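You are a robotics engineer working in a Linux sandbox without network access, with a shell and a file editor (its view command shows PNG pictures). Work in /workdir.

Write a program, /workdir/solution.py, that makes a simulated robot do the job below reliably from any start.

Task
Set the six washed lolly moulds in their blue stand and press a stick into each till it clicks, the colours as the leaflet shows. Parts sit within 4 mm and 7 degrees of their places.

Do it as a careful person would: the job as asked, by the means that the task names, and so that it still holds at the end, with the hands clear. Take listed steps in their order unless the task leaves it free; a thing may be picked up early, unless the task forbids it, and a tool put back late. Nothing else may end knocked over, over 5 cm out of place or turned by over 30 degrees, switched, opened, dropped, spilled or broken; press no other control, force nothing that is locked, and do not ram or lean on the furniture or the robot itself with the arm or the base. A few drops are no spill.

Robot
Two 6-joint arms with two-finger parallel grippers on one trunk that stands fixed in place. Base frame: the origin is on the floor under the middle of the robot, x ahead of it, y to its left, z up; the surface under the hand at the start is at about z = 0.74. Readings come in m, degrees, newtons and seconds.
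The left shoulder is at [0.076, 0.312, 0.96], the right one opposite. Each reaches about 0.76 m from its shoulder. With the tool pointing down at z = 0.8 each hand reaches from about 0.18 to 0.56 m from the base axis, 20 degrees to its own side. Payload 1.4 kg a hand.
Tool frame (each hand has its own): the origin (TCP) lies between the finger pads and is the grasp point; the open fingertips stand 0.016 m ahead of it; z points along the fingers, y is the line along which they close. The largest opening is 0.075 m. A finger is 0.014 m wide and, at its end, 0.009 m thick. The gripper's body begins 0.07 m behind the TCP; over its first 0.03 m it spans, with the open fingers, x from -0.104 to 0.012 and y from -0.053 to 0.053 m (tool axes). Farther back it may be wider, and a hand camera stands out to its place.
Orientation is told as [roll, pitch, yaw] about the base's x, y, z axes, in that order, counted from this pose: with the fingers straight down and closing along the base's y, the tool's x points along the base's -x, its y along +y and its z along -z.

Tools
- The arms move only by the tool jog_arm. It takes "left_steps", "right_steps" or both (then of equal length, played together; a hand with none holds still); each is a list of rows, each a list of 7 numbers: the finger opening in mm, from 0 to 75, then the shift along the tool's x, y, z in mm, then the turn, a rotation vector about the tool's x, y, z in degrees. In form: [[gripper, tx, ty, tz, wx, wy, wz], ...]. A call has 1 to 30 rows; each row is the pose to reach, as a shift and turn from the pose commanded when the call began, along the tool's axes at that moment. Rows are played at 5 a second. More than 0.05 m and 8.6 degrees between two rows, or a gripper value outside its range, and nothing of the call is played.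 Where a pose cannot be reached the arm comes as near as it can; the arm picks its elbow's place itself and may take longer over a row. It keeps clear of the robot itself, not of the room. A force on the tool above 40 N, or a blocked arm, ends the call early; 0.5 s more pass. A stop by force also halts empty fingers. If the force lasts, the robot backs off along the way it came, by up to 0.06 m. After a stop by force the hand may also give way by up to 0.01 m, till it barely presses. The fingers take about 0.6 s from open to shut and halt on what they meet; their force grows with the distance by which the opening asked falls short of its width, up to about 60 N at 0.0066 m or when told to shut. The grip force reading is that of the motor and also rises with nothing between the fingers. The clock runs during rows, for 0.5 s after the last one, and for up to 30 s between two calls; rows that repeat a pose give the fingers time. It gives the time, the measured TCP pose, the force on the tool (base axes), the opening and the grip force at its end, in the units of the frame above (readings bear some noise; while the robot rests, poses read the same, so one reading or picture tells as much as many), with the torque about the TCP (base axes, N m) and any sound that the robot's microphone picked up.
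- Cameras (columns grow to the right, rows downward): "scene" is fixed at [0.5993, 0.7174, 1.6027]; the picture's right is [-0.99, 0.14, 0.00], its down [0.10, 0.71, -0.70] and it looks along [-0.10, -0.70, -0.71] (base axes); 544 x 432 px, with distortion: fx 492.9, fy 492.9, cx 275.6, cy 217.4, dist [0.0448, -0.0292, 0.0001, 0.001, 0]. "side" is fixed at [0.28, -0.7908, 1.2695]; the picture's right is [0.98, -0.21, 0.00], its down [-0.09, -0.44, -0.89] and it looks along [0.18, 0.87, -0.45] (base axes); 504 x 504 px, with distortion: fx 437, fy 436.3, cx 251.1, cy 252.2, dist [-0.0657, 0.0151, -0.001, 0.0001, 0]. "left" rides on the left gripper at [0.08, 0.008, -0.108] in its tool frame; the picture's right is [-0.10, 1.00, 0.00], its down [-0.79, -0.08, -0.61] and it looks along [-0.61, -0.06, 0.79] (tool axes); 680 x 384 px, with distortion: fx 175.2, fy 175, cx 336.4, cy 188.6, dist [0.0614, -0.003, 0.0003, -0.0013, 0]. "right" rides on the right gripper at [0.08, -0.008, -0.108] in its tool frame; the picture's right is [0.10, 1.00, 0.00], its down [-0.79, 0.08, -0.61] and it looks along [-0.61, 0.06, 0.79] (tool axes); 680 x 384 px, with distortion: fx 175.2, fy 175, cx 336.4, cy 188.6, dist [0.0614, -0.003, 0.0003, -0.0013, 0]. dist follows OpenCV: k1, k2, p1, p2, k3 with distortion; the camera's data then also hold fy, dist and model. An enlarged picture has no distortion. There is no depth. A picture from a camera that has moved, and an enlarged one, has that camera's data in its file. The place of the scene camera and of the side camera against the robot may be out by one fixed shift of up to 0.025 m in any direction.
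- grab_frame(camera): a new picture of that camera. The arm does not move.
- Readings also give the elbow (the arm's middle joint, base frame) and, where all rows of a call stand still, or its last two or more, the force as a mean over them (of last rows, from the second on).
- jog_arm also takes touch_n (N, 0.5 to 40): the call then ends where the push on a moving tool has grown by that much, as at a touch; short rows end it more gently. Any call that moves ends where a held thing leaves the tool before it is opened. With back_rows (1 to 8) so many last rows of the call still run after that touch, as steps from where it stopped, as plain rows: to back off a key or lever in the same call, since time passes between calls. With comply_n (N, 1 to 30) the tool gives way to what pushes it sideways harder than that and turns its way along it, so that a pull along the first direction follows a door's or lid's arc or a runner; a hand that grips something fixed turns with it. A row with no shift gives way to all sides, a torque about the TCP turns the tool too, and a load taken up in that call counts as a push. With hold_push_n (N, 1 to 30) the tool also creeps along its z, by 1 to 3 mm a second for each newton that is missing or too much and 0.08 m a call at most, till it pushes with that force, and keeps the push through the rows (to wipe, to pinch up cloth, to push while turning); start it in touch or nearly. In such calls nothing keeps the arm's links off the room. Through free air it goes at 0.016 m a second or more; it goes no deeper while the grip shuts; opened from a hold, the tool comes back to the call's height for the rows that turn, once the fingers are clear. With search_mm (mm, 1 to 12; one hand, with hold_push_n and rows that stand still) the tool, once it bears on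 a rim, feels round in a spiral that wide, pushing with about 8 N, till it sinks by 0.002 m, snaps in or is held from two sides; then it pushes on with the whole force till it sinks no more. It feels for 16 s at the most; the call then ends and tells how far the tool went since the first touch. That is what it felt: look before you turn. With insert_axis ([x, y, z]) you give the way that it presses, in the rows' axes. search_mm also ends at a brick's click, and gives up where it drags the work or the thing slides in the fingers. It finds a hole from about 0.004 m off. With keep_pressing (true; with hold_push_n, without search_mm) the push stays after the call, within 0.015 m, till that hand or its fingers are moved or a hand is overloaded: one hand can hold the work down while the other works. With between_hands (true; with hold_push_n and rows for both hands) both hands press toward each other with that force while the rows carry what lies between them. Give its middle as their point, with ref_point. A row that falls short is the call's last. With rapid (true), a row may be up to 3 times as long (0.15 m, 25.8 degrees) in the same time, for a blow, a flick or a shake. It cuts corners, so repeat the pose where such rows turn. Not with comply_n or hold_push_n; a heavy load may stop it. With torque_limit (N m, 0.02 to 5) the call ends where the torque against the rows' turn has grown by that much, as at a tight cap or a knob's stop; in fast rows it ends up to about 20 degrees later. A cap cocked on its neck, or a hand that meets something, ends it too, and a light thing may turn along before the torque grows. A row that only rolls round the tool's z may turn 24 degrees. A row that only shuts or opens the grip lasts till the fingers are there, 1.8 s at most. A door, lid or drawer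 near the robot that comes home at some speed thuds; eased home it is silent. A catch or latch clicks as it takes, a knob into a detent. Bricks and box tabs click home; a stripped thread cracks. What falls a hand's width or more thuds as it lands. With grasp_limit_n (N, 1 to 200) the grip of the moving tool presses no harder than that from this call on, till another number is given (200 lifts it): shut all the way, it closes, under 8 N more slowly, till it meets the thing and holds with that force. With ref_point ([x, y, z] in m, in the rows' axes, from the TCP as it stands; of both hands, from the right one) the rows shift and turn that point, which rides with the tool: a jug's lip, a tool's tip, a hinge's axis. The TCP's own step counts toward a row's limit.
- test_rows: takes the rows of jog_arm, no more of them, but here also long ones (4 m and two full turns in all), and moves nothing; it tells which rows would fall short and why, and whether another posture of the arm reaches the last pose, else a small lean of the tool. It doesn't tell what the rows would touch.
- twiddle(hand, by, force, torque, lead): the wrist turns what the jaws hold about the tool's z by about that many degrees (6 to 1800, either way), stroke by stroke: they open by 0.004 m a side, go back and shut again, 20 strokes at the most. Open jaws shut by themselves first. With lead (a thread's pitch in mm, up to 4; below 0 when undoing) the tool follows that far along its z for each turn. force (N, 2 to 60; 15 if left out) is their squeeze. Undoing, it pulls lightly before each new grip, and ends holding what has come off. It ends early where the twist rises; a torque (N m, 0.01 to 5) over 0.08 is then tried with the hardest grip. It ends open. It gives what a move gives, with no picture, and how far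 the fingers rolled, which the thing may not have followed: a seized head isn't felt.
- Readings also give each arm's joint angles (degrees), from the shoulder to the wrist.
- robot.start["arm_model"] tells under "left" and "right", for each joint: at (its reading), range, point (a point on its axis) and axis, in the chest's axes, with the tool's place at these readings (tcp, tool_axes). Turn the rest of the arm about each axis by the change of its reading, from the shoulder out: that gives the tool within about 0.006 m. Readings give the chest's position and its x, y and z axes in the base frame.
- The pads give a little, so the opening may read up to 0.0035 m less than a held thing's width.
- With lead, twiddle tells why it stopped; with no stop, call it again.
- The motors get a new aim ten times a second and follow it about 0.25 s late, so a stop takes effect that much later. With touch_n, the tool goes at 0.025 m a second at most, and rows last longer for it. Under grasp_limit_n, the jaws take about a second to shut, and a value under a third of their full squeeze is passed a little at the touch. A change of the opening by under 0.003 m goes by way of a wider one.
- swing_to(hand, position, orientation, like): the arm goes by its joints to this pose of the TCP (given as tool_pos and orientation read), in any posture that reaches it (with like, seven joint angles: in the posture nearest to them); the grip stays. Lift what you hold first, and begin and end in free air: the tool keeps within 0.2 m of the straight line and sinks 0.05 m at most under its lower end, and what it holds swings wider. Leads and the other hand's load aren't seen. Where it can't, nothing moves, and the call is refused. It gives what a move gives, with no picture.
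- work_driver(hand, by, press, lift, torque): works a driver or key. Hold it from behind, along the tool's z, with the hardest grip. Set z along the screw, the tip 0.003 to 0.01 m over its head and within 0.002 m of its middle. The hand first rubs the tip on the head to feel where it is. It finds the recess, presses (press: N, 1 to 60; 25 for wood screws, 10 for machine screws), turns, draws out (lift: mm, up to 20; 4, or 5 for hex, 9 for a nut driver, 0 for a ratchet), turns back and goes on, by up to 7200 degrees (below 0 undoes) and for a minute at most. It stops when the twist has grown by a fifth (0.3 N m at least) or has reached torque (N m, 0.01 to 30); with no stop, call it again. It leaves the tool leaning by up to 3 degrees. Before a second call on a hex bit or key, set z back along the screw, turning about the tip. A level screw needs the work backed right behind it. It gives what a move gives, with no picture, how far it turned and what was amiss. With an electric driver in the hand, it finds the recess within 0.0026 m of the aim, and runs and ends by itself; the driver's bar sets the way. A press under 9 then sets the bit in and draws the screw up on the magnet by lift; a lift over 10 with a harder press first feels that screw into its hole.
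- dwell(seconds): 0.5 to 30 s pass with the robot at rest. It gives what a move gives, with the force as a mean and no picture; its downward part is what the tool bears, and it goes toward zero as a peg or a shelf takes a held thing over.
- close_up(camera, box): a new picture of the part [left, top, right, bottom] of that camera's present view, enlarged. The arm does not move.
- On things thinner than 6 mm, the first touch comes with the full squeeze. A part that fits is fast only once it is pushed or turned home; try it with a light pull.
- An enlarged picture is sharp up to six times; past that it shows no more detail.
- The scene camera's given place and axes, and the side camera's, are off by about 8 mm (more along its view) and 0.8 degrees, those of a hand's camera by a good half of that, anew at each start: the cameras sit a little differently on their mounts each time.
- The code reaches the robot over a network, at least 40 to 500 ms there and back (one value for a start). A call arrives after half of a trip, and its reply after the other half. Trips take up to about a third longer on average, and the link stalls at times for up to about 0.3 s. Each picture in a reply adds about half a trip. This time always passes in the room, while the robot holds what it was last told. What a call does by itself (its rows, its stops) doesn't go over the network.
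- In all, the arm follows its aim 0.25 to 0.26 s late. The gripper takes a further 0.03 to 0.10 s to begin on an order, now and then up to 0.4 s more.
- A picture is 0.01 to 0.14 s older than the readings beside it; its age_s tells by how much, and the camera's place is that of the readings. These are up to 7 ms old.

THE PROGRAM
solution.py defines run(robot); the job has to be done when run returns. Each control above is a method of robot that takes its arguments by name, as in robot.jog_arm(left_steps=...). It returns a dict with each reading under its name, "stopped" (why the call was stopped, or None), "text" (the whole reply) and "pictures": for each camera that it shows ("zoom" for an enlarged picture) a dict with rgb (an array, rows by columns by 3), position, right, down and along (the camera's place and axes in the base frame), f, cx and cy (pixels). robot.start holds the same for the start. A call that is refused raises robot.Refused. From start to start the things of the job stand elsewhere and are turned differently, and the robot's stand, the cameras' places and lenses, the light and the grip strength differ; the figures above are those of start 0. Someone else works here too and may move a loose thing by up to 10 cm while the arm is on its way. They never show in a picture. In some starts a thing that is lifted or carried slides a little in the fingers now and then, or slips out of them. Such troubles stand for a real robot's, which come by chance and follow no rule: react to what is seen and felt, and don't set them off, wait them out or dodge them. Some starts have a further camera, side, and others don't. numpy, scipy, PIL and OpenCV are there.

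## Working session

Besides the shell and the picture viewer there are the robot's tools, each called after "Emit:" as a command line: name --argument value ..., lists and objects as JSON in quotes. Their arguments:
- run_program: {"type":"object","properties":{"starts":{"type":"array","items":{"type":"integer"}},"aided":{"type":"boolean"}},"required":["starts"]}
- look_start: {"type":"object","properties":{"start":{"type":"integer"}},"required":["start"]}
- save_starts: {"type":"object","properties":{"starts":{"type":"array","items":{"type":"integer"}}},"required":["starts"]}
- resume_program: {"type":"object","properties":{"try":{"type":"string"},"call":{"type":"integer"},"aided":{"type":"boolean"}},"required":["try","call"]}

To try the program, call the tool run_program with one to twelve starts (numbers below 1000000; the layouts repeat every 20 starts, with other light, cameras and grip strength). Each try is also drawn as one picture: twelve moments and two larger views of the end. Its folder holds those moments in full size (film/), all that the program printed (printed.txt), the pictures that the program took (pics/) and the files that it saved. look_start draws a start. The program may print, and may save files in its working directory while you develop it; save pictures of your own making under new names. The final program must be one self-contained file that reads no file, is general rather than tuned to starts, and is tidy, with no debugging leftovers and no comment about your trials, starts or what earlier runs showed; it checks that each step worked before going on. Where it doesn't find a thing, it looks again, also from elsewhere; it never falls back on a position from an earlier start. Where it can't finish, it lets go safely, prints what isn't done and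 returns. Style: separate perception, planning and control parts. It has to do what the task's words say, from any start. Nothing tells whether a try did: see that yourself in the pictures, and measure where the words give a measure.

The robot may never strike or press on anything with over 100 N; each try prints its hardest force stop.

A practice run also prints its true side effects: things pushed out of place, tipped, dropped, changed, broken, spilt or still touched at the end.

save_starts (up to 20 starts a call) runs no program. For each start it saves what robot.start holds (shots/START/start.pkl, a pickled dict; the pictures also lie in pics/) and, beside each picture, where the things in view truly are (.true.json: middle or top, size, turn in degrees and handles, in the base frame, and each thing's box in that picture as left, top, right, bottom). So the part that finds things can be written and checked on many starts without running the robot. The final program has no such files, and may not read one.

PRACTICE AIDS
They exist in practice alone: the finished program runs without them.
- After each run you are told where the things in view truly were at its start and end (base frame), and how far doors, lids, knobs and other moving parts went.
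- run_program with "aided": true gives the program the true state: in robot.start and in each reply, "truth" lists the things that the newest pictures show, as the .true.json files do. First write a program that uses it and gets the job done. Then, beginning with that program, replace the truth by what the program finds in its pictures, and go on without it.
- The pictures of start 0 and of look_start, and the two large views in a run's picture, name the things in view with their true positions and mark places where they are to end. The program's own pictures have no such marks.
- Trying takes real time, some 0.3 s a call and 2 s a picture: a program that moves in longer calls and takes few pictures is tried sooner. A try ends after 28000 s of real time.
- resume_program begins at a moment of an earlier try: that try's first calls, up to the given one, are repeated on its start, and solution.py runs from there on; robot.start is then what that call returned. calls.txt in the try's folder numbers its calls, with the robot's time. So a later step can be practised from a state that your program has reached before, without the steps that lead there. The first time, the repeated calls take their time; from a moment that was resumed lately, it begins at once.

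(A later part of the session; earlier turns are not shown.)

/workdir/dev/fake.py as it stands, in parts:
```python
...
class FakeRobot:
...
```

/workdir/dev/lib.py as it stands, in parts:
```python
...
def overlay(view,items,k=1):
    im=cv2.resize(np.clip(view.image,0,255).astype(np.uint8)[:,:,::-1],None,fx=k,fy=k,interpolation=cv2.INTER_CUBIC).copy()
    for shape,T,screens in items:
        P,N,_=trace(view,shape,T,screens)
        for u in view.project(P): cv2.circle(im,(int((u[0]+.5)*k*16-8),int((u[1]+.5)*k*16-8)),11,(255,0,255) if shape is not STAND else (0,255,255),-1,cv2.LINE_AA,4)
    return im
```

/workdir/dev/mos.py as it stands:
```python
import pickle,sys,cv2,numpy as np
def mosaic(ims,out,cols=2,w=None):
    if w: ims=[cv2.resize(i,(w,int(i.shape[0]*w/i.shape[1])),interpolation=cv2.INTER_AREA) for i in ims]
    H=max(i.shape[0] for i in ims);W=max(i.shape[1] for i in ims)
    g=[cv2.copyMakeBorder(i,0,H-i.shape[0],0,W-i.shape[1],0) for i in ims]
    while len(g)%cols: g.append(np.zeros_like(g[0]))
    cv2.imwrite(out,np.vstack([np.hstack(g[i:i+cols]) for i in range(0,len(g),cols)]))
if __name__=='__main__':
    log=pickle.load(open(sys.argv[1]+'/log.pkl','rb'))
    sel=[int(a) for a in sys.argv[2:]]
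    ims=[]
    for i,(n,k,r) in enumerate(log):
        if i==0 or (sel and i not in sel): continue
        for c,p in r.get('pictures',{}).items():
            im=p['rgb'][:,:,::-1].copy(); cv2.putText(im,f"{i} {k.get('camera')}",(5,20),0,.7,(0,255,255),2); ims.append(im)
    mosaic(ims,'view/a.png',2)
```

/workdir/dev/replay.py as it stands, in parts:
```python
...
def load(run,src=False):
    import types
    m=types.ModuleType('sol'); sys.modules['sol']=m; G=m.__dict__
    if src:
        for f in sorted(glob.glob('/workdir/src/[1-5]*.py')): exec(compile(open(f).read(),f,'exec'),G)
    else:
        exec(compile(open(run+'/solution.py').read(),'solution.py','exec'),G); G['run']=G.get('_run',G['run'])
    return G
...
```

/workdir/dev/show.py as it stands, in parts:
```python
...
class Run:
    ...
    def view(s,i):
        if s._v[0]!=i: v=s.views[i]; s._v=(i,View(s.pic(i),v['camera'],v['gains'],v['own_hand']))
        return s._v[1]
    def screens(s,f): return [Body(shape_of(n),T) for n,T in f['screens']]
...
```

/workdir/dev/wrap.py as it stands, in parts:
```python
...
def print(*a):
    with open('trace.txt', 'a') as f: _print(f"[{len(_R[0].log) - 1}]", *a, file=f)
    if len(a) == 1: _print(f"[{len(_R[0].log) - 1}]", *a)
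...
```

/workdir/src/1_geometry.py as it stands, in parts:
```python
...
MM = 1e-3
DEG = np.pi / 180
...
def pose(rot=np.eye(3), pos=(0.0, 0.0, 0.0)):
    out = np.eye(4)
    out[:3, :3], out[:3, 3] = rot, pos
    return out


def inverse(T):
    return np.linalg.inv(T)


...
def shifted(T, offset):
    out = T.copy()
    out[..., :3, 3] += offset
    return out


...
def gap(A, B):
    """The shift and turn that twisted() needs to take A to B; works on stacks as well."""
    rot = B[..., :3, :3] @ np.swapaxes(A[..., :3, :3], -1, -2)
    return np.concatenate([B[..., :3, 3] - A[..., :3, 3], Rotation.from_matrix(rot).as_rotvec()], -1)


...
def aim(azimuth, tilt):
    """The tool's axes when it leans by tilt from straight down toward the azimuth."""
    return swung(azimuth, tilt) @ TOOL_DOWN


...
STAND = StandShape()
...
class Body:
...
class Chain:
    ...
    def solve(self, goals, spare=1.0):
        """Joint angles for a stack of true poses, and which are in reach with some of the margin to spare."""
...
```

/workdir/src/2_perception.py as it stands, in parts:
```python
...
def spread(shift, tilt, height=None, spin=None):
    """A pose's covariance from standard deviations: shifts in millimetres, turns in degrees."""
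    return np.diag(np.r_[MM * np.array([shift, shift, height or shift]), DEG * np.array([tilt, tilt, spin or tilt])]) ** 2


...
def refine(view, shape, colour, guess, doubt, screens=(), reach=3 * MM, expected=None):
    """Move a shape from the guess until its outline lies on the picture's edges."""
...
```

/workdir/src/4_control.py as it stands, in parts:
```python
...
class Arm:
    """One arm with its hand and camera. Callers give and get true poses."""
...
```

```bash
cd /workdir && sed -n 335,380p src/1_geometry.py; cat dev/lib.py dev/sum.py; ls runs runs/007_start0; cat runs/007_start0/trace.txt | head -150
```

```text
    pose: np.ndarray
    hole: int = None
    racked: bool = False

    @property
    def shape(self):
        return self.kind.shape

    @property
    def seen_shape(self):
        """The shape without the foot, where a rack or a hole hides that."""
        return TOPS[self.kind] if self.racked or self.hole is not None else self.shape

    @property
    def name(self):
        return f"{self.colour} {self.kind.name}"


def cloud(bodies):
    return np.vstack([np.empty((0, 3))] + [place(body.pose, body.shape.skin) for body in bodies])


class Chain:
    """One arm's kinematics: as its motors read it and, once calibrated, as it truly stands.

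    The calibration holds six joint offsets, six joint sags, the shift and tilt of the arm's foot,
    and a turn of the tool.
    """

    PRIOR = np.r_[np.zeros(6), 0, 0.012, 0.022, 0.105, 0.03, 0, np.zeros(9)]
    SPREAD = np.r_[DEG * np.array([4, 0.6, 0.6, 2.5, 2.5, 2.5]), 1e-4, 0.01, 0.02, 0.03, 0.015, 1e-4,
                   [30 * MM] * 3, [0.5 * DEG] * 6]
    LIMIT_MARGIN = DEG * np.array([(3, 3), (3, 3), (24, 3), (3, 3), (6, 6), (4, 4)])

    def __init__(self, start, side):
        model = start["arm_model"][side]
        chest = pose(np.array(start["chest axes"]).T, start["chest position"])
        self.used = [i for i, axis in enumerate(model["axis"]) if np.linalg.norm(axis) > 0.5]
        self.home = DEG * np.array(model["at"])[self.used]
        self.limits = DEG * np.array(model["range"])[self.used]
        self.points = place(chest, np.array(model["point"])[self.used])
        self.axes = unit(np.array(model["axis"])[self.used] @ chest[:3, :3].T)
        self.twists = np.zeros((6, 4, 4))
        self.twists[:, :3, :3] = np.cross(np.eye(3), self.axes[:, None])
        self.twists[:, :3, 3] = np.cross(self.points, self.axes)
        self.tool = chest @ pose(Rotation.from_matrix(np.array(model["tool_axes"]).T).as_matrix(), model["tcp"])
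import glob,pickle,sys,time
for f in sorted(glob.glob('/workdir/src/[1-5]*.py')): exec(compile(open(f).read(),f,'exec'))
sys.path.insert(0,'/workdir/dev')
from mos import mosaic
np.set_printoptions(precision=4,suppress=True,linewidth=200)
def overlay(view,items,k=1):
    im=cv2.resize(np.clip(view.image,0,255).astype(np.uint8)[:,:,::-1],None,fx=k,fy=k,interpolation=cv2.INTER_CUBIC).copy()
    for shape,T,screens in items:
        P,N,_=trace(view,shape,T,screens)
        for u in view.project(P): cv2.circle(im,(int((u[0]+.5)*k*16-8),int((u[1]+.5)*k*16-8)),11,(255,0,255) if shape is not STAND else (0,255,255),-1,cv2.LINE_AA,4)
    return im
import pickle,json,numpy as np,cv2,glob
ims=[]
allp={}
for s in range(20):
    d=pickle.load(open(f'shots/{s}/start.pkl','rb'))
    th=set()
    for f in glob.glob(f'shots/{s}/pics/*.true.json'):
        for t in json.load(open(f))['things']: th.add((t['name'],tuple(t['centre']),tuple(t['size']),t['yaw'],t['tilt']))
    for t in th: allp.setdefault(t,[]).append(s)
    print('start',s,list(d['pictures']), d['left_tool_pos'],d['right_tool_pos'],'scene',d['pictures']['scene']['position'],d['pictures']['scene']['f'],d['pictures']['left']['f'],d['pictures']['right']['f'],d['pictures']['side']['position'] if 'side' in d['pictures'] else None)
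    im=d['pictures']['scene']['rgb']
    ims.append(cv2.resize(im,(544,432))[:,:,::-1].copy())
    cv2.putText(ims[-1],str(s),(10,30),0,1,(0,0,255),2)
for t in sorted(allp): print(t,allp[t])
for k in range(0,20,9):
    g=ims[k:k+9]
    while len(g)<9: g.append(np.zeros_like(ims[0]))
    cv2.imwrite(f'view/scene_{k}.png',np.vstack([np.hstack(g[i:i+3]) for i in (0,3,6)]))
runs:
002_start4
003_start4
004_start1
004_start11
004_start4
004_start7
005_start4
006_start4
007_start0
007_start1
007_start2
007_start3
007_start5
007_start6

runs/007_start0:
calls.txt
film
film.png
fits.pkl
log.pkl
pics
printed.txt
solution.py
trace.txt
[10] calib left 0.86 0.96 [-1.4 -2.2 -0.1 -0.4  0.5 -0.3]
[12] calib left 0.86 0.92 [ 2.3  0.1 -1.2  0.2 -0.2 -0.1]
[14] calib left 0.78 0.98 [ 0.2 -0.1 -0.8 -0.1 -0.1  0.2]
[16] calib left 0.77 0.96 [ 0.2 -0.7 -0.6  0.1 -0.2 -0. ]
[26] calib right 0.81 0.96 [-0.1 -0.2  0.3 -0.8  0.1  0.2]
[28] calib right 0.75 0.98 [ 0.6  0.9 -0.8  0.3 -0.2 -0.1]
[30] calib right 0.87 0.93 [ 2.7 -0.2 -1.3 -0.  -0.5  0.2]
[32] calib right 0.8 0.97 [-0.4  0.6 -1.4 -0.1 -0.1 -0. ]
[37] found white mould [0.424 0.328 0.772] [ 1.     0.01  -0.017] False
[37] found white mould [0.424 0.253 0.772] [ 1.     0.008 -0.009] False
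[37] found white mould [0.424 0.177 0.772] [ 1.     0.006 -0.013] False
[37] found white mould [0.594 0.328 0.771] [1.    0.007 0.001] False
[37] found white mould [0.594 0.252 0.771] [ 1.     0.008 -0.005] False
[37] found white mould [0.594 0.177 0.77 ] [ 1.     0.011 -0.004] False
[40] found red stick [ 0.404 -0.313  0.81 ] [0.005 0.003 1.   ] True
[40] found orange stick [ 0.485 -0.211  0.808] [0.008 0.001 1.   ] True
[40] found yellow stick [ 0.404 -0.212  0.81 ] [0.009 0.003 1.   ] True
[40] found green stick [ 0.57  -0.211  0.803] [0.012 0.    1.   ] True
[40] found purple stick [ 0.485 -0.313  0.809] [ 0.005 -0.002  1.   ] True
[40] found pink stick [ 0.566 -0.313  0.808] [0.005 0.003 1.   ] True
[40] pick white mould left [ 0.33   0.002 -0.944  0.391  0.176  0.77 ]
[43] sight white mould 0.99 1.0 [ 0.5 -1.6  0.9  0.  -0.6  0.2]
[45] grip 0.028 0.0298 [-3.4  1.   6.8] [ 0.5 -0.3  2.   0.2 -0.1  0.3]
[46] meet [ 0.147 -0.894 -0.423  0.406  0.021  0.906] [-0.074  0.936 -0.344  0.413 -0.019  0.936]
[49] sight white mould 0.97 0.88 [-0.4 -2.1  2.9  2.9  0.1 -0.4]
[53] grip 0.0341 0.0351 [-6.9 -2.3  0. ] [ 0.7  0.5 -1.3 -0.2 -0.1  0.1]
[58] stand 0.79 0.82 [-1.2 -0.6  2.2 -0.   0.4  0.1]
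[58] held white mould 0.94 0.7 [-1.1 -1.1 -0.7 -0.   0.3 -0. ]
[63] down [ 0.1 -0.4  2.   0.1  0.  -0.2] [-0.5  0.8  2. ]
[66] stand 0.78 0.76 [ 1.3 -1.9  0.5  0.2  0.1 -0.1]
[66] home white mould 0.94 1.0 [-1.   1.1  0.7  0.3 -0.7 -0. ]
[66] pick white mould left [ 0.339  0.004 -0.941  0.561  0.177  0.768]
[69] sight white mould 1.0 1.0 [ 0.6  0.4  1.9  0.  -0.1 -0.1]
[72] grip 0.0293 0.0298 [-3.2  0.3  0.1] [ 1.7  0.1 -0.8  0.  -0.3  0.1]
[73] meet [ 0.156 -0.972 -0.174  0.408  0.011  0.904] [-0.136  0.858 -0.496  0.412 -0.018  0.943]
[76] sight white mould 0.95 0.92 [0.9 0.7 0.6 1.4 1.2 0.6]
[81] grip 0.0342 0.0351 [ 0.4  0.3 -0.2] [ 0.1 -0.5 -2.  -0.3  0.1 -0.1]
[86] stand 0.93 0.58 [-1.7  2.3 -0.4 -0.1 -0.2  0.2]
[86] held white mould 0.9 0.7 [-1.6 -0.5  0.5  0.2  0.2 -0. ]
[91] down [-0.4 -1.   3.3  0.2 -0.  -0. ] [-0.3 -0.4  2.2]
[94] stand 0.84 0.55 [ 1.8 -1.9  0.7  0.1  0.1 -0.2]
[94] home white mould 0.92 1.0 [-1.6  1.7  0.5  0.5 -0.4 -0. ]
[94] pick white mould left [ 0.333  0.003 -0.943  0.39   0.251  0.77 ]
[97] sight white mould 1.0 1.0 [ 0.2 -3.   0.1 -0.  -0.4 -0.6]
[102] grip 0.0285 0.0298 [-0.3 -0.4 -0.3] [ 0.1  0.4 -1.   0.3 -0.  -0. ]
[103] meet [ 0.157 -0.972 -0.174  0.408  0.012  0.902] [-0.142  0.895 -0.422  0.413 -0.017  0.943]
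[106] sight white mould 0.99 0.85 [1.  0.6 2.3 2.3 1.1 0.5]
[111] grip 0.034 0.0351 [-5.5 -0.4 -0.4] [ 0.7 -0.4 -0.4 -0.4 -0.2 -0.3]
[116] stand 0.89 0.28 [ 0.1 -0.3  0.2  0.3  0.4  0.3]
[116] held white mould 0.98 0.73 [-1.  -0.1 -1.6 -0.3  0.5  0. ]
[122] reply right stopped in row 1 (right hand): the force on the tool changed by as much as was asked; the commanded pose now lies on the row's line, as far along as the tool got None 0.0341 [ 9.8  6.2 -1.2] [0.513 0.053 0.841] []
[122] down [-0.   0.1  2.1  0.1  0.1  0.1] [ 9.8  6.2 -1.2]
[125] stand 0.78 0.28 [ 0.6  0.7 -1.  -0.  -0.9 -0.1]
[125] home white mould 0.95 1.0 [-1.6 -0.7  0.7  0.3 -0.1 -0. ]
[125] pick white mould left [ 0.338  0.003 -0.941  0.56   0.253  0.769]
[128] sight white mould 1.0 1.0 [ 0.4 -1.   1.2 -0.  -0.3 -0.6]
[130] grip 0.0287 0.0298 [-0.5  0.5  0.7] [ 1.5  1.4  0.7  0.1 -0.3  0.2]
[131] meet [ 0.146 -0.894 -0.423  0.409  0.018  0.909] [-0.075  0.937 -0.342  0.414 -0.021  0.938]
[134] sight white mould 0.92 0.89 [ 0.9 -1.   3.2  0.5  0.6  0.5]
[139] grip 0.0336 0.0351 [ 2.4 -0.2 -0.6] [ 0.7  0.  -0.2  0.  -0.2 -0.2]
[144] stand 0.71 0.69 [-1.2  2.8 -2.9 -0.1 -0.2  0.2]
[144] held white mould 0.97 0.72 [-1.4 -1.   0.7  0.1 -1.3 -0. ]
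[146] stand 0.72 0.75 [-0.3 -2.   1.5 -0.2  0.  -0.2]
[146] held white mould 0.99 0.71 [-0.7  0.4  0.5 -0.  -0.  -0. ]
[150] down [-0.1 -1.2  1.   0.  -0.1 -0.1] [-0.5  0.4  6. ]
[153] stand 0.67 0.6 [ 2.3  5.6 -2.9  0.8  0.2  0.6]
[153] home white mould 0.96 1.0 [-3.5 -3.5  5.7 -0.1 -1.  -0. ]
[153] front right mould: the white mould is not seated
[187] pick white mould left [ 0.326  0.003 -0.945  0.389  0.326  0.771]
[190] sight white mould 1.0 1.0 [-0.2 -3.2  0.1 -0.  -0.8 -0.9]
[194] reply left stopped in row 1 (left hand): the force on the tool passed its limit at 40 N (the readings are from after the stop); the commanded pose is now the measured one None 0.0281 [-1.8  0.3  3.8] [0.391 0.324 0.772] []
[194] grip 0.0281 0.0298 [-1.8  0.3  3.8] [ 1.9  0.3  1.5  0.1 -0.4  0. ]
[195] meet [ 0.156 -0.893 -0.423  0.409  0.025  0.905] [-0.088  0.936 -0.34   0.415 -0.015  0.934]
[198] sight white mould 0.9 0.88 [ 0.4 -1.9  1.4  2.5  2.1  1.8]
[202] grip 0.0338 0.0351 [0.7 0.2 1.4] [ 0.4 -0.1 -0.4 -0.3 -0.1 -0.1]
[207] stand 0.6 0.64 [-5.  -6.7 -0.3 -0.7  0.6 -0.5]
[207] held white mould 0.88 0.76 [-6.7 -2.3  0.3 -3.9 10.7  0.1]
[209] stand 0.34 0.57 [ 3.8 -2.3 -4.9 -0.1  0.9  0.2]
[209] front right mould: the stand is not where it was expected
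[212] stand 0.57 0.64 [ -7.2  -5.2 -11.   -1.    1.4   0.1]
[212] held white mould 0.89 0.78 [-2.1 -0.2  0.5 -1.3  4.3  0. ]
[214] stand 0.67 0.54 [-1.8 -0.6 -2.2 -0.4  0.8  0.1]
[214] held white mould 0.82 0.78 [-2.  -0.2  1.4  0.  -0.4 -0. ]
[216] stand 0.67 0.53 [-1.4 -2.  -2.5 -0.2  0.5  0.1]
[216] held white mould 0.82 0.78 [-1.4  0.5  1.3 -0.1  0.6  0. ]
[217] reply right stopped in row 2 (right hand): the force on the tool passed its limit at 45 N (the readings are from after the stop); the commanded pose is now the measured one None 0.0341 [ 0.5 -0.2  1.3] [ 0.461 -0.073  0.914] []
[217] front right mould: the right arm was stopped: stopped in row 2 (right hand): the force on the tool passed its limit at 45 N (the readings are from after the stop); the commanded pose is now the measured one
[220] stand 0.19 0.61 [ 4.4  4.4  9.7  0.2 -0.3 -0.4]
[220] front right mould: the stand is not where it was expected
[223] stand 0.61 0.64 [ 8.4  2.  13.4  0.7 -1.9 -0.8]
[223] held white mould 0.74 0.73 [ 4.3  3.   1.   2.9 -7.7 -0.1]
[225] stand 0.69 0.69 [ 1.1  0.9  1.1  0.4 -0.9  0.3]
[225] held white mould 0.7 0.6 [ 10.6   6.6   7.3  23.5 -34.    0.1]
[225] front right mould: a pose is out of the right arm's reach
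[228] stand 0.61 0.65 [ 0.9  4.   1.6  0.3  0.3 -0.1]
[228] held white mould 0.8 0.5 [-6.2  9.2  5.2 19.  14.4 -3.3]
[230] stand 0.71 0.37 [ 2.4  2.   2.4  0.3 -0.1 -0.1]
[230] held white mould 0.96 0.56 [-9.8  7.6 -7.9  6.5  4.2 -0.9]
[232] stand 0.81 0.28 [ 3.5  2.8  2.   0.2 -0.1  0.2]
[232] held white mould 1.0 0.56 [-2.7  0.9 -2.  -2.   0.   0.2]
[234] stand 0.67 0.31 [ 6.4 -1.3  2.1  0.4 -0.1 -0.1]
[234] held white mould 1.0 0.57 [-2.6  1.9 -1.3 -0.4  0.6  0. ]
[235] front right mould: the white mould does not stay put in the fingers
[238] stand 0.59 0.39 [-1.9  2.2  4.9  0.6  0.   0. ]
[238] held white mould 0.97 0.58 [-2.5  1.1 -3.1  0.1 -2.2  0.2]
[240] stand 0.58 0.32 [-8.1 -0.9 -8.1 -0.8 -0.1  0.4]
[240] held white mould 0.97 0.57 [-2.8  2.  -2.6  0.1  0.9 -0. ]
[242] stand 0.62 0.41 [-0.6  1.1 -0.8 -0.1  0.1 -0.1]
[242] held white mould 0.97 0.56 [-2.4  1.5 -1.1 -0.2  0.5 -0. ]
[244] stand 0.63 0.42 [-0.2  0.4 -0.9  0.   0.1 -0. ]
[244] held white mould 0.94 0.58 [-2.6  1.3 -1.4 -0.2 -0.1  0. ]
[245] front right mould: the white mould does not stay put in the fingers
[248] stand 0.64 0.41 [-0.5  1.4 -0.6  0.2  0.1 -0. ]
[248] held white mould 0.94 0.58 [-2.5  1.4 -1.1 -0.5  0.6 -0. ]
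[250] stand 0.63 0.42 [ 0.2  0.5 -0.2  0.1  0.1 -0. ]
[250] held white mould 0.97 0.59 [-2.5  1.6 -1.8 -0.   0.4 -0. ]
[252] stand 0.63 0.41 [ 0.6  0.1 -0.3  0.1  0.  -0.1]
[252] held white mould 0.97 0.53 [-2.6  1.8  1.6 -0.5  1.4 -0. ]
[254] stand 0.61 0.41 [ 0.3  0.2 -1.   0.  -0.   0. ]
[254] held white mould 0.94 0.57 [-2.   1.2 -4.4 -1.9 -1.5 -0. ]
[255] front right mould: the white mould does not stay put in the fingers
[258] reply right stopped in row 2 (right hand): the force on the tool changed by as much as was asked; the commanded pose now lies on the row's line, as far along as the tool got None 0.0339 [ -6.4 -10.3  -0.9] [0.379 0.216 0.901] []
[259] reply right None thud 0.0533 [-4.1 -6.4 -0.5] [0.379 0.216 0.901] []
[263] found white mould [0.476 0.261 0.768] [ 0.608 -0.782  0.136] False
[294] pick white mould left [ 0.286 -0.368 -0.885  0.45   0.288  0.765]
[297] sight white mould 0.99 1.0 [-0.2 -1.3  1.9 -0.8 -0.7 -0.6]
[302] grip 0.0287 0.0298 [-2.5  5.4 19.6] [-9.4 -4.7 -0.4 -1.4  2.3  0.5]
[303] meet [ 0.45  -0.787 -0.423  0.389  0.019  0.901] [-0.021  0.85  -0.526  0.415 -0.012  0.935]
[306] sight white mould 0.97 0.84 [-7.8 -6.5 -0.8  2.1  0.5 -0.6]
[308] sight white mould 0.98 0.84 [ 0.2 -0.6  0.6  0.2 -0.  -0.2]
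[313] grip 0.0337 0.0351 [ 5.9 -2.4  1.6] [ 1.3 -0.4 -2.  -0.4  0.1 -0.4]
[318] stand 0.58 0.61 [ 2.4 -3.7  2.3 -0.6 -1.   0.3]
[318] held white mould 0.89 0.79 [ 0.6  0.  -9.5  1.6  1.5  0. ]
[320] stand 0.62 0.62 [-0.4 -1.2  2.5 -0.4 -0.2 -0.1]
[320] held white mould 0.83 0.81 [-0.5  0.5  0.6  0.   0.2 -0. ]
[324] down [-0.   0.1 -0.1 -0.1  0.1  0. ] [0.4 0.6 3.6]
[327] stand 0.65 0.55 [ 0.5 -0.4 -0.1  0.8 -0.2  0.4]
[327] home white mould 0.93 1.0 [-0.8  2.2  1.5 -0.1  0.1  0. ]
[359] pick white mould left [ 0.343  0.003 -0.939  0.56   0.328  0.769]
[362] sight white mould 1.0 1.0 [-0.3 -1.9  0.8  0.   0.2 -1.1]
[367] grip 0.0288 0.0298 [-5.  -0.3  0.6] [-0.2  0.4 -1.1 -0.  -0.   0.2]
[368] meet [ 0.15  -0.894 -0.423  0.409  0.02   0.906] [-0.079  0.935 -0.346  0.414 -0.019  0.939]
[371] sight white mould 0.91 0.88 [ 0.6 -0.3  1.4 -0.7  1.1  1.2]
[376] grip 0.0336 0.0351 [1.3 0.  1.9] [ 1.1 -0.  -1.1 -0.1  0.2 -0.4]
[381] stand 0.82 0.24 [ 0.4 -0.1 -1.6  0.   0.5 -0.3]
[381] held white mould 0.92 0.71 [-0.4 -0.7 -1.3  1.4 -1.9 -0. ]
[385] down [-0.3  0.2  1.2 -0.   0.   0.2] [3.9 4.1 5.8]
[388] stand 0.63 0.31 [ 0.1  2.3  0.6 -0.4 -0.1 -0. ]
[388] home white mould 0.95 1.0 [-1.  -0.8  2.7  0.8 -0.1  0. ]
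[388] pick purple stick right [ 0.417  0.016 -0.909  0.481 -0.313  0.828]
```

```bash
cd /workdir && cat > dev/g8.py <<'E'
from fake import *
for s in (3,5,6,0):
    st=pickle.load(open(f'shots/{s}/start.pkl','rb'))
    for h in ('left','right'):
        a=Arm(FakeRobot(st),h); foot=a.chain.points[0]
        for tilt in (0,15,25):
            goal=pose(aim(0,tilt), foot + (0.21, np.sign(foot[1]) * 0.15, 0.09))
            q,ok=a.chain.solve(goal[None],0.3)
            print(s,h,tilt,foot.round(3),(q[0]/DEG).round(0),ok)
print(a.chain.limits/DEG)
E
dev/py dev/g8.py | head -60; for s in 1 2 3 5 6; do echo; tail -n 3 runs/007_start$s/trace.txt | cut -c1-200; done; cat runs/007_start0/printed.txt | tail -n 5; ls runs/007_start0/film | head -20
```

```text
3 left 0 [0.06  0.3   0.919] [-31.   5.  92.  82.  90. -31.] [ True]
3 left 15 [0.06  0.3   0.919] [-36.  -6. 103.  71.  81. -35.] [ True]
3 left 25 [0.06  0.3   0.919] [-40. -14. 110.  63.  74. -37.] [ True]
3 right 0 [ 0.06  -0.3    0.919] [-31.   5.  92.  82.  90. -31.] [ True]
3 right 15 [ 0.06  -0.3    0.919] [-36.  -6. 103.  71.  81. -35.] [ True]
3 right 25 [ 0.06  -0.3    0.919] [-40. -14. 110.  63.  74. -37.] [ True]
5 left 0 [0.06  0.3   0.919] [-31.   5.  92.  82.  90. -31.] [ True]
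5 left 15 [0.06  0.3   0.919] [-36.  -6. 103.  71.  81. -35.] [ True]
5 left 25 [0.06  0.3   0.919] [-40. -14. 110.  63.  74. -37.] [ True]
5 right 0 [ 0.06  -0.3    0.919] [-31.   5.  92.  82.  90. -31.] [ True]
5 right 15 [ 0.06  -0.3    0.919] [-36.  -6. 103.  71.  81. -35.] [ True]
5 right 25 [ 0.06  -0.3    0.919] [-40. -14. 110.  63.  74. -37.] [ True]
6 left 0 [0.06  0.3   0.919] [-31.   5.  92.  82.  90. -31.] [ True]
6 left 15 [0.06  0.3   0.919] [-36.  -6. 103.  71.  81. -35.] [ True]
6 left 25 [0.06  0.3   0.919] [-40. -14. 110.  63.  74. -37.] [ True]
6 right 0 [ 0.06  -0.3    0.919] [-31.   5.  92.  82.  90. -31.] [ True]
6 right 15 [ 0.06  -0.3    0.919] [-36.  -6. 103.  71.  81. -35.] [ True]
6 right 25 [ 0.06  -0.3    0.919] [-40. -14. 110.  63.  74. -37.] [ True]
0 left 0 [0.06  0.3   0.919] [-31.   5.  92.  82.  90. -31.] [ True]
0 left 15 [0.06  0.3   0.919] [-36.  -6. 103.  71.  81. -35.] [ True]
0 left 25 [0.06  0.3   0.919] [-40. -14. 110.  63.  74. -37.] [ True]
0 right 0 [ 0.06  -0.3    0.919] [-31.   5.  92.  82.  90. -31.] [ True]
0 right 15 [ 0.06  -0.3    0.919] [-36.  -6. 103.  71.  81. -35.] [ True]
0 right 25 [ 0.06  -0.3    0.919] [-40. -14. 110.  63.  74. -37.] [ True]
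[[-148.  173.]
 [ -88.  118.]
 [   2.  175.]
 [ -88.   88.]
 [   2.  178.]
 [-118.  118.]]

                   ~~~~~^^^^^^^^^^^^^^^^^^^^^^^^^^^^^^^^^
ValueError: cannot convert float NaN to integer


                   ~~~~~^^^^^^^^^^^^^^^^^^^^^^^^^^^^^^^^^
ValueError: cannot convert float NaN to integer


[16] Stopped: the left arm has no clear way
[16] Could not clear the hands: the left arm has no clear way
[16] Not done: back right mould, back middle mould, back left mould, front right mould, front middle mould, front left mould, back right stick, back middle stick, back left stick, front right stick, f

[15] Stopped: the left arm has no clear way
[15] Could not clear the hands: the left arm has no clear way
[15] Not done: back right mould, back middle mould, back left mould, front right mould, front middle mould, front left mould, back right stick, back middle stick, back left stick, front right stick, f

[35] Stopped: the right arm has no clear way
[35] Could not clear the hands: the right arm has no clear way
[35] Not done: back right mould, back middle mould, back left mould, front right mould, front middle mould, front left mould, back right stick, back middle stick, back left stick, front right stick, f
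[504] front middle stick: the stand is not where it was expected
[514] front middle stick: the pink stick is not seated
[548] front middle stick: no loose pink stick was found
[548] Stopped: no loose pink stick was found
[549] Not done: front right mould, back right stick, back middle stick, back left stick, front right stick, front middle stick, front left stick
00_0s.png
01_42s.png
02_77s.png
03_119s.png
04_178s.png
05_225s.png
06_309s.png
07_393s.png
08_548s.png
09_752s.png
10_836s.png
11_939s.png
```

```bash
cd /workdir && cat > dev/tr.py <<'E'
"""dev/py dev/tr.py RUN : changes in the true state over a run"""
import sys,pickle,numpy as np
log=pickle.load(open(sys.argv[1]+'/log.pkl','rb'))
names=sys.argv[2:]
last={}
for i,(n,k,r) in enumerate(log):
    for t in r.get('truth',[]) or []:
        if i==0 and not names and t is r['truth'][0]: print(t)
        key=t['name']; v=np.r_[np.array(t['centre'])*1000,t['tilt']]
        if names and not any(x in key for x in names): continue
        if key not in last or np.abs(v-last[key]).max()>1.5:
            print(i,round(r.get('time_s',0)),key,t['centre'],t['yaw'],t['tilt']); last[key]=v
E
dev/py dev/tr.py runs/007_start0 | awk '{print}' | head -40; dev/py dev/tr.py runs/007_start0 stand rack cradle leaflet board | tail -20
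```

```text
{'name': 'lolly mould', 'centre': [0.583, 0.325, 0.771], 'size': [0.043, 0.043, 0.085], 'yaw': -90.0, 'tilt': 90, 'foot_top_z': [0.75, 0.793]}
0 0 lolly mould [0.583, 0.325, 0.771] -90.0 90
0 0 lolly mould [0.583, 0.25, 0.771] -90.0 90
0 0 lolly mould [0.583, 0.175, 0.771] -90.0 90
0 0 lolly mould [0.413, 0.325, 0.771] -90.0 90
0 0 lolly mould [0.413, 0.25, 0.771] -90.0 90
0 0 lolly mould [0.413, 0.175, 0.771] -90.0 90
0 0 lolly stick [0.405, -0.31, 0.802] -90.0 0
0 0 lolly stick [0.405, -0.21, 0.802] -90.0 0
0 0 lolly stick [0.485, -0.31, 0.802] -90.0 0
0 0 lolly stick [0.565, -0.21, 0.802] -90.0 0
0 0 lolly stick [0.565, -0.31, 0.802] -90.0 0
0 0 lolly stick [0.485, -0.21, 0.802] -90.0 0
0 0 mould stand [0.485, -0.01, 0.783] -90.0 0
0 0 wooden draining board [0.505, -0.01, 0.771] -90.0 0
1 3 lolly mould [0.583, 0.325, 0.771] -90.0 90
1 3 lolly mould [0.583, 0.25, 0.771] -90.0 90
1 3 lolly mould [0.583, 0.175, 0.771] -90.0 90
1 3 lolly mould [0.413, 0.325, 0.771] -90.0 90
1 3 lolly mould [0.413, 0.25, 0.771] -90.0 90
1 3 lolly mould [0.413, 0.175, 0.771] -90.0 90
1 3 lolly stick [0.405, -0.31, 0.802] -90.0 0
1 3 lolly stick [0.405, -0.21, 0.802] -90.0 0
1 3 lolly stick [0.485, -0.31, 0.802] -90.0 0
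1 3 lolly stick [0.565, -0.21, 0.802] -90.0 0
1 3 lolly stick [0.565, -0.31, 0.802] -90.0 0
1 3 lolly stick [0.485, -0.21, 0.802] -90.0 0
2 7 lolly mould [0.583, 0.325, 0.771] -90.0 90
2 7 lolly mould [0.583, 0.25, 0.771] -90.0 90
2 7 lolly mould [0.583, 0.175, 0.771] -90.0 90
2 7 lolly mould [0.413, 0.325, 0.771] -90.0 90
2 7 lolly mould [0.413, 0.25, 0.771] -90.0 90
2 7 lolly mould [0.413, 0.175, 0.771] -90.0 90
2 7 lolly stick [0.405, -0.31, 0.802] -90.0 0
2 7 lolly stick [0.405, -0.21, 0.802] -90.0 0
2 7 lolly stick [0.485, -0.31, 0.802] -90.0 0
2 7 lolly stick [0.565, -0.21, 0.802] -90.0 0
2 7 lolly stick [0.565, -0.31, 0.802] -90.0 0
2 7 lolly stick [0.485, -0.21, 0.802] -90.0 0
3 0 lolly mould [0.583, 0.325, 0.771] -90.0 90
0 0 mould stand [0.485, -0.01, 0.783] -90.0 0
0 0 wooden draining board [0.505, -0.01, 0.771] -90.0 0
9 16 ice lolly leaflet [0.846, 0.0, 0.873] -83.0 0
233 449 mould stand [0.489, -0.01, 0.79] -90.0 5
235 450 mould stand [0.491, -0.01, 0.793] -90.0 8
237 453 mould stand [0.49, -0.009, 0.791] -90.0 7
239 455 mould stand [0.486, -0.009, 0.783] -90.0 0Traceback (most recent call last):
  File "/workdir/dev/tr.py", line 12, in <module>
    print(i,round(r.get('time_s',0)),key,t['centre'],t['yaw'],t['tilt']); last[key]=v
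    ~~~~~^^^^^^^^^^^^^^^^^^^^^^^^^^^^^^^^^^^^^^^^^^^^^^^^^^^^^^^^^^^^^^^
BrokenPipeError: [Errno 32] Broken pipe
```

```bash
cd /workdir && cat > dev/tr.py <<'E'
"""dev/py dev/tr.py RUN [from to]: new true poses as they turn up over a run"""
import sys,pickle,numpy as np
log=pickle.load(open(sys.argv[1]+'/log.pkl','rb'))
a,b=(int(sys.argv[2]),int(sys.argv[3])) if len(sys.argv)>2 else (1,10**6)
seen={}
for i,(n,k,r) in enumerate(log[:b+1]):
    out=[]
    for t in r.get('truth',[]) or []:
        v=np.r_[np.array(t['centre'])*1000,t['tilt']]; L=seen.setdefault(t['name'],[])
        if all(np.abs(v-u).max()>1.5 for u in L):
            L.append(v); out.append(f"{t['name'].replace('lolly ','')} {t['centre']} y{t['yaw']} t{t['tilt']}")
    if out and i>=a: print(i,n,round(r.get('time_s',0)),'; '.join(out))
E
dev/py dev/tr.py runs/007_start0 385 549 | cut -c1-200 | head -70; sed -n 150,230p runs/007_start0/trace.txt | cut -c1-170
```

```text
385 jog_arm 719 mould [0.45, 0.059, 0.803] y146.0 t1
394 jog_arm 733 stick [0.486, -0.309, 0.868] y-91.0 t0
395 jog_arm 736 stick [0.521, -0.072, 0.91] y-63.0 t1
398 jog_arm 738 stick [0.523, -0.072, 0.906] y-63.0 t0
401 jog_arm 740 stick [0.523, -0.073, 0.904] y-62.0 t0
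407 jog_arm 745 stick [0.522, -0.073, 0.902] y-62.0 t0
413 jog_arm 750 stick [0.525, -0.072, 0.909] y-63.0 t1
419 jog_arm 755 stick [0.372, -0.119, 0.872] y-63.0 t10
420 jog_arm 759 stick [0.374, -0.121, 0.8] y-64.0 t10
421 jog_arm 760 stick [0.19, -0.133, 0.296] y80.0 t52
422 jog_arm 761 stick [0.428, 0.064, 0.018] y-96.0 t70
423 jog_arm 764 stick [0.428, 0.07, 0.018] y-95.0 t70
427 jog_arm 769 stick [0.405, -0.209, 0.868] y-89.0 t1
428 jog_arm 772 stick [0.521, -0.003, 0.91] y-74.0 t1
431 jog_arm 774 stick [0.522, -0.003, 0.904] y-74.0 t1
434 jog_arm 777 stick [0.521, -0.005, 0.901] y-74.0 t1
437 jog_arm 779 stick [0.522, -0.004, 0.906] y-74.0 t1
452 jog_arm 792 stick [0.371, -0.203, 0.871] y-88.0 t4
453 jog_arm 795 stick [0.372, -0.203, 0.802] y-88.0 t5
454 jog_arm 796 stick [0.371, -0.203, 0.801] y-91.0 t8
463 jog_arm 809 stick [0.404, -0.311, 0.869] y-90.0 t0
464 jog_arm 812 stick [0.52, 0.066, 0.907] y-42.0 t0
467 jog_arm 815 stick [0.52, 0.065, 0.904] y-42.0 t0
470 jog_arm 817 stick [0.522, 0.065, 0.906] y-42.0 t1
477 close_up 0 stick [0.52, 0.064, 0.902] y-42.0 t0
485 jog_arm 828 stick [0.522, 0.065, 0.908] y-42.0 t1
488 jog_arm 833 stick [0.363, -0.284, 0.873] y-81.0 t5
489 jog_arm 836 stick [0.366, -0.284, 0.8] y-81.0 t5
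490 jog_arm 837 stick [0.373, -0.278, 0.797] y-82.0 t15
491 jog_arm 838 stick [0.42, -0.252, 0.775] y-54.0 t113
500 jog_arm 851 stick [0.566, -0.31, 0.87] y-89.0 t0
501 jog_arm 855 stick [0.45, -0.001, 0.91] y-58.0 t1
503 jog_arm 856 stick [0.45, -0.006, 0.9] y-58.0 t1
508 jog_arm 860 stick [0.451, -0.009, 0.901] y-49.0 t2
509 jog_arm 863 stick [0.45, -0.01, 0.851] y-49.0 t2
510 jog_arm 864 stick [0.449, -0.009, 0.849] y-48.0 t1
511 jog_arm 865 stick [0.452, -0.008, 0.838] y-49.0 t1
[388] pick purple stick right [ 0.417  0.016 -0.909  0.481 -0.313  0.828]
[390] sight purple stick 1.0 1.0 [-1.4  2.1  1.7 -0.1  0.1  0. ]
[393] grip 0.0131 0.0135 [3.1 0.1 0.8] [ 0.2  0.1 -1.7 -0.1  0.  -0. ]
[396] stand 0.4 0.54 [-1.2 -7.2  0.2 -0.1  0.3 -0.1]
[396] back right stick: the stand is not where it was expected
[399] stand 0.39 0.55 [-1.  -3.9  0.5  0.1  0.4 -0.1]
[399] back right stick: the stand is not where it was expected
[402] stand 0.4 0.55 [-1.2 -3.6  0.4  0.1  0.3 -0.1]
[402] back right stick: the stand is not where it was expected
[405] stand 0.39 0.55 [-1.3 -7.3  0.5 -0.1  0.4 -0.1]
[405] back right stick: the stand is not where it was expected
[408] stand 0.44 0.47 [-1.6 -3.  -0.8  0.  -1.2  0. ]
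[408] back right stick: the stand is not where it was expected
[411] stand 0.39 0.56 [-0.9 -7.2  1.1 -0.1  0.4 -0.1]
[411] back right stick: the stand is not where it was expected
[414] stand 0.4 0.53 [-1.3 -7.1  0.7 -0.1  0.5 -0.1]
[414] back right stick: the stand is not where it was expected
[417] stand 0.4 0.56 [-1.3 -3.3  0.6  0.1  0.4 -0.1]
[417] back right stick: the stand is not where it was expected
[422] reply right None thud 0.0339 [ 4.2  0.7 -0.4] [ 0.341 -0.141  0.861] []
[422] pick yellow stick right [ 0.473  0.135 -0.871  0.399 -0.214  0.829]
[424] sight yellow stick 0.99 1.0 [-0.5  1.3  1.4  0.3 -0.  -0. ]
[426] grip 0.0123 0.0135 [-1.  -0.6  0.7] [-0.2  0.6 -0.9 -0.3  0.3  0.2]
[429] stand 0.45 0.34 [-1.  -3.3  1.1 -0.2  0.6 -0.2]
[429] back middle stick: the stand is not where it was expected
[432] stand 0.42 0.35 [-0.3 -4.6  1.3 -0.2  0.6 -0.3]
[432] back middle stick: the stand is not where it was expected
[435] stand 0.44 0.38 [-0.6 -3.6  1.6 -0.   0.6 -0.2]
[435] back middle stick: the stand is not where it was expected
[438] stand 0.5 0.37 [-0.3 -8.9  2.6 -0.1  1.  -0.2]
[438] back middle stick: the stand is not where it was expected
[441] stand 0.45 0.37 [-0.7 -8.4  2.1 -0.1  0.9 -0.2]
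[441] back middle stick: the stand is not where it was expected
[444] stand 0.44 0.35 [-0.6 -3.7  1.2 -0.1  0.7 -0.2]
[444] back middle stick: the stand is not where it was expected
[447] stand 0.44 0.35 [-0.9 -3.9  1.2 -0.1  0.6 -0.3]
[447] back middle stick: the stand is not where it was expected
[450] stand 0.43 0.35 [-1.2 -3.4  1.1 -0.3  0.7 -0.1]
[450] back middle stick: the stand is not where it was expected
[455] pick red stick right [ 0.634 -0.08  -0.769  0.399 -0.314  0.828]
[457] sight red stick 0.95 1.0 [-0.4  0.2  1.   0.1 -0.1 -0. ]
[462] grip 0.0119 0.0135 [1.7 0.9 0.4] [ 0.1  0.4  0.2  0.1 -0.1  0.4]
[465] stand 0.92 0.07 [ 0.6 -2.  -1.2 -0.1  0.4 -0.4]
[465] back left stick: the stand is not where it was expected
[468] stand 0.86 0.07 [ 1.2 -2.4 -0.9 -0.2  0.4 -0.4]
[468] back left stick: the stand is not where it was expected
[471] stand 0.94 0.07 [ 0.8 -2.1 -1.1 -0.1  0.4 -0.4]
[471] back left stick: the stand is not where it was expected
[474] stand 0.87 0.07 [ 1.  -2.  -0.8 -0.1  0.4 -0.4]
[474] back left stick: the stand is not where it was expected
[477] stand 0.88 0.08 [ 1.4 -1.9 -0.3 -0.2  0.4 -0.4]
[477] back left stick: the stand is not where it was expected
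[480] stand 0.9 0.08 [ 1.2 -1.3 -0.  -0.2  0.5 -0.4]
[480] back left stick: the stand is not where it was expected
[483] stand 0.89 0.07 [ 1.4 -2.  -0.5 -0.2  0.4 -0.4]
[483] back left stick: the stand is not where it was expected
[486] stand 0.94 0.06 [ 0.8 -2.1 -1.1 -0.1  0.4 -0.4]
[486] back left stick: the stand is not where it was expected
[491] pick pink stick right [ 0.418 -0.005 -0.909  0.562 -0.312  0.827]
[493] sight pink stick 0.98 1.0 [-2.6 -0.4  3.1  0.2  0.  -0. ]
[499] grip 0.0133 0.0135 [ 6.3 -1.3  0.4] [ 0.4  0.6  0.4  0.2 -0.2  0.2]
[502] stand 0.51 0.36 [ 0.3  0.4 -2.8 -0.9  0.1 -0.4]
[502] held pink stick 0.98 0.68 [0.2 2.  0.9 0.4 0.4 0. ]
[504] stand 0.48 0.57 [-0.2 -3.9  0.3  0.2 -0.   0.3]
[504] front middle stick: the stand is not where it was expected
[507] stand 0.54 0.51 [ 0.3 -4.1  0.5 -0.   0.   0.2]
[507] held pink stick 0.92 0.69 [-0.3  0.7  0.7 -0.1 -0.2  0. ]
[511] reply right None snap 0.0133 [0.3 1.3 7. ] [ 0.445 -0.013  0.867] []
[511] press 0 [ 0.9  1.2  3.5  0.3 -0.1  0.1] [0.3 1.3 7. ]
[514] stand 0.58 0.54 [-1.4  1.9  0.6  0.6 -0.2  0.3]
[514] home pink stick 0.9 1.0 [0.5 0.1 4.5 0.6 0.4 0. ]
[514] front middle stick: the pink stick is not seated
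[522] found red stick [ 0.423 -0.252  0.769] [ 0.82   0.427 -0.381] False
[522] found yellow stick [ 0.366 -0.204  0.807] [ 0.2    0.125 -0.972] False
[548] front middle stick: no loose pink stick was found
[548] Stopped: no loose pink stick was found
[549] Not done: front right mould, back right stick, back middle stick, back left stick, front right stick, front middle stick, front left stick
```

```bash
cd /workdir && cat > dev/g9.py <<'E'
from show import *
class Top:
    def outline(s,eye,spacing):
        P,N=STAND.outline(eye,spacing); m=P[:,2]>-1e-6; return P[m],N[m]
TOP=Top()
dg=lambda A,B:(gap(A,B)/np.r_[[MM]*3,[DEG]*3]).round(1)
ims=[]
for run,lim in (('runs/007_start0',160),('runs/006_start4',999),('runs/005_start4',999)):
  try: R=Run(run)
  except Exception as e: print(run,e); continue
  S=None
  for f in R.fits:
    if f['shape']!='stand' or f['i']>lim: continue
    if S is None: S=f['guess']
    v=R.view(f['i']); D=S@inverse(f['guess']); sc=[Body(b.shape,D@b.pose) if isinstance(b.shape,Lathe) and abs(b.pose[2,2])>.99 and abs(b.pose[2,3]-S[2,3])<.04 else b for b in R.screens(f)]
    a=refine(v,STAND,'blue',S,spread(2,.3),sc); b=refine(v,TOP,'blue',S,spread(2,.3),sc)
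    wrong=[refine(v,TOP,'blue',shifted(S,np.array(d)*MM),spread(2,.3),sc).support for d in ((15,0,0),(-15,0,0),(0,15,0),(0,-15,0),(0,68,0),(0,-68,0),(72,0,0),(-72,0,0))]
    print(f['i'],f"{a.support:.2f}/{a.seen:.2f}",dg(S,a.pose),'|',f"{b.support:.2f}/{b.seen:.2f}",dg(S,b.pose),np.round(wrong,2))
    if run.endswith('0') and f['i'] in (14,86,144,153): ims.append(overlay(v,[(TOP,b.pose,sc)]))
mosaic(ims,'view/a.png',2)
E
dev/py dev/g9.py
```

```text
10 0.83/0.96 [-1.4 -2.4 -0.1 -0.2  0.5 -0.2] | 0.90/1.00 [-2.4 -1.7  0.5 -0.2  0.8 -0.3] [0.22 0.44 0.33 0.81 0.63 0.55 0.38 0.39]
12 0.86/0.92 [ 2.3  0.2 -1.2  0.2 -0.2 -0.1] | 0.84/0.95 [ 0.9  1.3  0.6  0.2  0.4 -0.1] [0.17 0.17 0.28 0.25 0.75 0.61 0.31 0.35]
14 0.77/0.98 [ 0.2 -0.2 -0.9 -0.1 -0.1  0.3] | 0.83/1.00 [-0.6  0.8  0.2 -0.2  0.3  0.1] [0.2  0.21 0.29 0.22 0.61 0.52 0.37 0.39]
16 0.77/0.96 [ 0.2 -0.7 -0.6  0.1 -0.2 -0. ] | 0.85/0.99 [-0.8  0.3  1.1 -0.   0.4 -0.2] [0.17 0.21 0.24 0.23 0.62 0.52 0.32 0.37]
26 0.82/0.96 [-0.  -0.2  0.3 -0.7  0.1  0.2] | 0.89/1.00 [-0.6 -0.4  0.6 -0.8  0.2  0.2] [0.34 0.22 0.29 0.32 0.55 0.64 0.37 0.4 ]
28 0.74/0.98 [ 0.6  0.9 -0.8  0.3 -0.2 -0.1] | 0.81/1.00 [-0.3 -0.4  0.8  0.3  0.4  0. ] [0.18 0.26 0.23 0.28 0.52 0.58 0.35 0.4 ]
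30 0.87/0.93 [ 2.7 -0.2 -1.2 -0.1 -0.5  0.2] | 0.87/0.97 [ 0.6 -1.5  0.9 -0.2  0.2  0.1] [0.19 0.24 0.29 0.34 0.64 0.68 0.32 0.38]
32 0.79/0.97 [-0.4  0.6 -1.4 -0.  -0.1 -0. ] | 0.86/1.00 [-1.5 -0.6  0.6  0.   0.5  0.1] [0.19 0.19 0.26 0.25 0.53 0.62 0.32 0.36]
58 0.79/0.82 [-1.2 -0.5  2.2 -0.1  0.4  0.1] | 0.86/0.87 [-1.2 -0.6  2.2 -0.1  0.4  0. ] [0.25 0.24 0.26 0.24 0.58 0.61 0.42 0.62]
66 0.76/0.78 [ 0.1 -2.5  2.8  0.1  0.5  0. ] | 0.81/0.80 [ 0.1 -2.5  2.8  0.1  0.5  0. ] [0.25 0.25 0.25 0.24 0.52 0.5  0.35 0.62]
86 0.90/0.60 [-1.6 -0.2  2.4  0.   0.3  0.2] | 0.90/0.60 [-1.6 -0.2  2.4  0.   0.3  0.2] [0.22 0.22 0.18 0.24 0.51 0.7  0.32 0.65]
94 0.75/0.62 [ 0.2 -2.   3.1  0.2  0.4 -0. ] | 0.72/0.66 [ 0.2 -2.1  3.1  0.2  0.5  0. ] [0.18 0.18 0.22 0.27 0.43 0.62 0.21 0.59]
116 0.84/0.30 [ 0.1 -2.3  3.3  0.4  0.6  0.1] | 0.85/0.30 [ 0.1 -2.3  3.3  0.4  0.6  0.1] [0.28 0.35 0.27 0.34 0.3  0.38 0.19 0.65]
125 0.69/0.32 [ 0.9 -1.6  2.3  0.4 -0.1  0.1] | 0.63/0.38 [ 0.1 -2.4  3.5  0.2  0.4  0. ] [0.29 0.38 0.24 0.34 0.3  0.37 0.08 0.65]
144 0.73/0.67 [-0.2  1.3 -0.8  0.3 -0.3  0.3] | 0.90/0.57 [-1.7 -0.9  1.5 -0.1  0.4  0.2] [0.31 0.29 0.28 0.28 0.42 0.4  0.26 0.4 ]
146 0.79/0.67 [-0.6 -0.5  0.8 -0.1 -0.3  0. ] | 0.85/0.56 [-1.5 -1.8  1.6  0.1  0.6  0.2] [0.33 0.3  0.27 0.26 0.41 0.4  0.26 0.38]
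153 0.69/0.65 [-0.8 -0.4  2.4  0.1 -0.6  0.2] | 0.91/0.52 [-1.6 -0.5  2.1  0.1  0.5  0.2] [0.36 0.31 0.32 0.27 0.43 0.34 0.22 0.39]
9 0.84/0.95 [-4.9 -0.9  1.  -0.3  0.6 -0.2] | 0.90/1.00 [-5.7 -0.5  1.5 -0.2  0.8 -0.2] [0.2  0.46 0.21 0.82 0.64 0.56 0.38 0.42]
11 0.86/0.92 [ 2.2  0.6 -1.4  0.2 -0.1  0. ] | 0.83/0.96 [1.  1.7 0.3 0.2 0.5 0. ] [0.13 0.18 0.28 0.24 0.75 0.59 0.31 0.39]
13 0.79/0.98 [ 0.2 -0.8  0.  -0.2 -0.2  0.1] | 0.84/1.00 [-0.5  0.   1.  -0.2  0.2 -0. ] [0.19 0.28 0.3  0.24 0.59 0.52 0.36 0.38]
15 0.77/0.96 [ 0.9  0.2 -0.5  0.2 -0.1  0.1] | 0.83/0.99 [ 0.   1.1  1.   0.1  0.4 -0.1] [0.19 0.27 0.24 0.25 0.63 0.53 0.31 0.38]
25 0.79/0.95 [ 1.4 -0.4 -0.8 -0.8 -0.1 -0.4] | 0.85/1.00 [ 0.6 -0.6 -0.5 -0.8  0.1 -0.4] [0.33 0.24 0.25 0.3  0.51 0.6  0.35 0.37]
27 0.71/0.99 [ 0.3  1.3 -2.5  0.2 -0.4  0.1] | 0.76/1.00 [-0.8 -0.1 -0.7  0.2  0.3  0.1] [0.19 0.2  0.23 0.26 0.48 0.54 0.32 0.37]
29 0.82/0.93 [ 2.6  0.4 -1.5  0.2 -0.6  0.1] | 0.82/0.97 [ 0.4 -0.9  1.   0.   0.2  0.1] [0.19 0.18 0.25 0.32 0.58 0.67 0.31 0.34]
31 0.77/0.97 [ 0.2  1.  -0.5 -0.1 -0.1 -0. ] | 0.76/1.00 [-1.2 -0.5  1.7  0.2  0.5  0.2] [0.18 0.22 0.27 0.24 0.49 0.58 0.29 0.37]
60 0.85/0.33 [-0.9 -1.6 -0.2  0.6  0.5  0.7] | 0.85/0.39 [-0.9 -1.6 -0.2  0.6  0.5  0.7] [0.19 0.23 0.22 0.3  0.43 0.77 0.29 0.52]
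62 0.84/0.33 [ 0.1 -3.6 -0.1  0.6  0.6  0.5] | 0.84/0.39 [ 0.1 -3.6 -0.1  0.6  0.6  0.5] [0.2  0.22 0.22 0.3  0.39 0.77 0.29 0.54]
70 0.92/0.26 [-0.3 -1.5  1.3  0.4  0.6  0.4] | 0.92/0.32 [-0.3 -1.5  1.3  0.4  0.6  0.4] [0.22 0.26 0.23 0.3  0.43 0.69 0.25 0.52]
94 0.66/0.72 [ 0.7  0.  -0.8  0.1 -0.1 -0.2] | 0.77/0.64 [-0.4 -1.9  0.9  0.   0.5 -0.1] [0.28 0.28 0.26 0.22 0.35 0.45 0.27 0.32]
101 0.72/0.74 [ 0.5 -1.7  1.   0.2  0.2 -0.3] | 0.87/0.69 [-0.1 -1.9  1.4  0.1  0.5 -0.2] [0.24 0.25 0.3  0.33 0.56 0.46 0.32 0.43]
120 0.87/0.21 [-1.3 -1.4  1.1  0.2  0.3 -0.1] | 0.87/0.25 [-1.3 -1.4  1.1  0.2  0.3 -0.1] [0.26 0.32 0.28 0.42 0.28 0.72 0.14 0.59]
134 0.91/0.23 [ 0.8 -1.6  1.2  0.6  0.5  0.6] | 0.91/0.28 [ 0.8 -1.6  1.2  0.6  0.5  0.6] [0.23 0.31 0.25 0.38 0.42 0.74 0.26 0.59]
143 0.75/0.71 [ 0.1 -0.8  0.3  0.2 -0.  -0.1] | 0.85/0.66 [-0.4 -1.   0.7 -0.   0.4 -0. ] [0.25 0.36 0.28 0.31 0.42 0.46 0.31 0.32]
145 0.71/0.71 [ 0.4 -1.3  0.5  0.3 -0.  -0.2] | 0.81/0.64 [-0.1 -1.5  0.9  0.1  0.4 -0.1] [0.27 0.35 0.28 0.3  0.41 0.43 0.31 0.31]
159 0.68/0.71 [ 1.6 -1.7  1.1  0.4 -0.2 -0.2] | 0.86/0.63 [ 0.4 -2.   1.7  0.1  0.4 -0.1] [0.29 0.28 0.27 0.28 0.42 0.4  0.25 0.34]
runs/005_start4 [Errno 2] No such file or directory: 'runs/005_start4/fits.pkl'
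```

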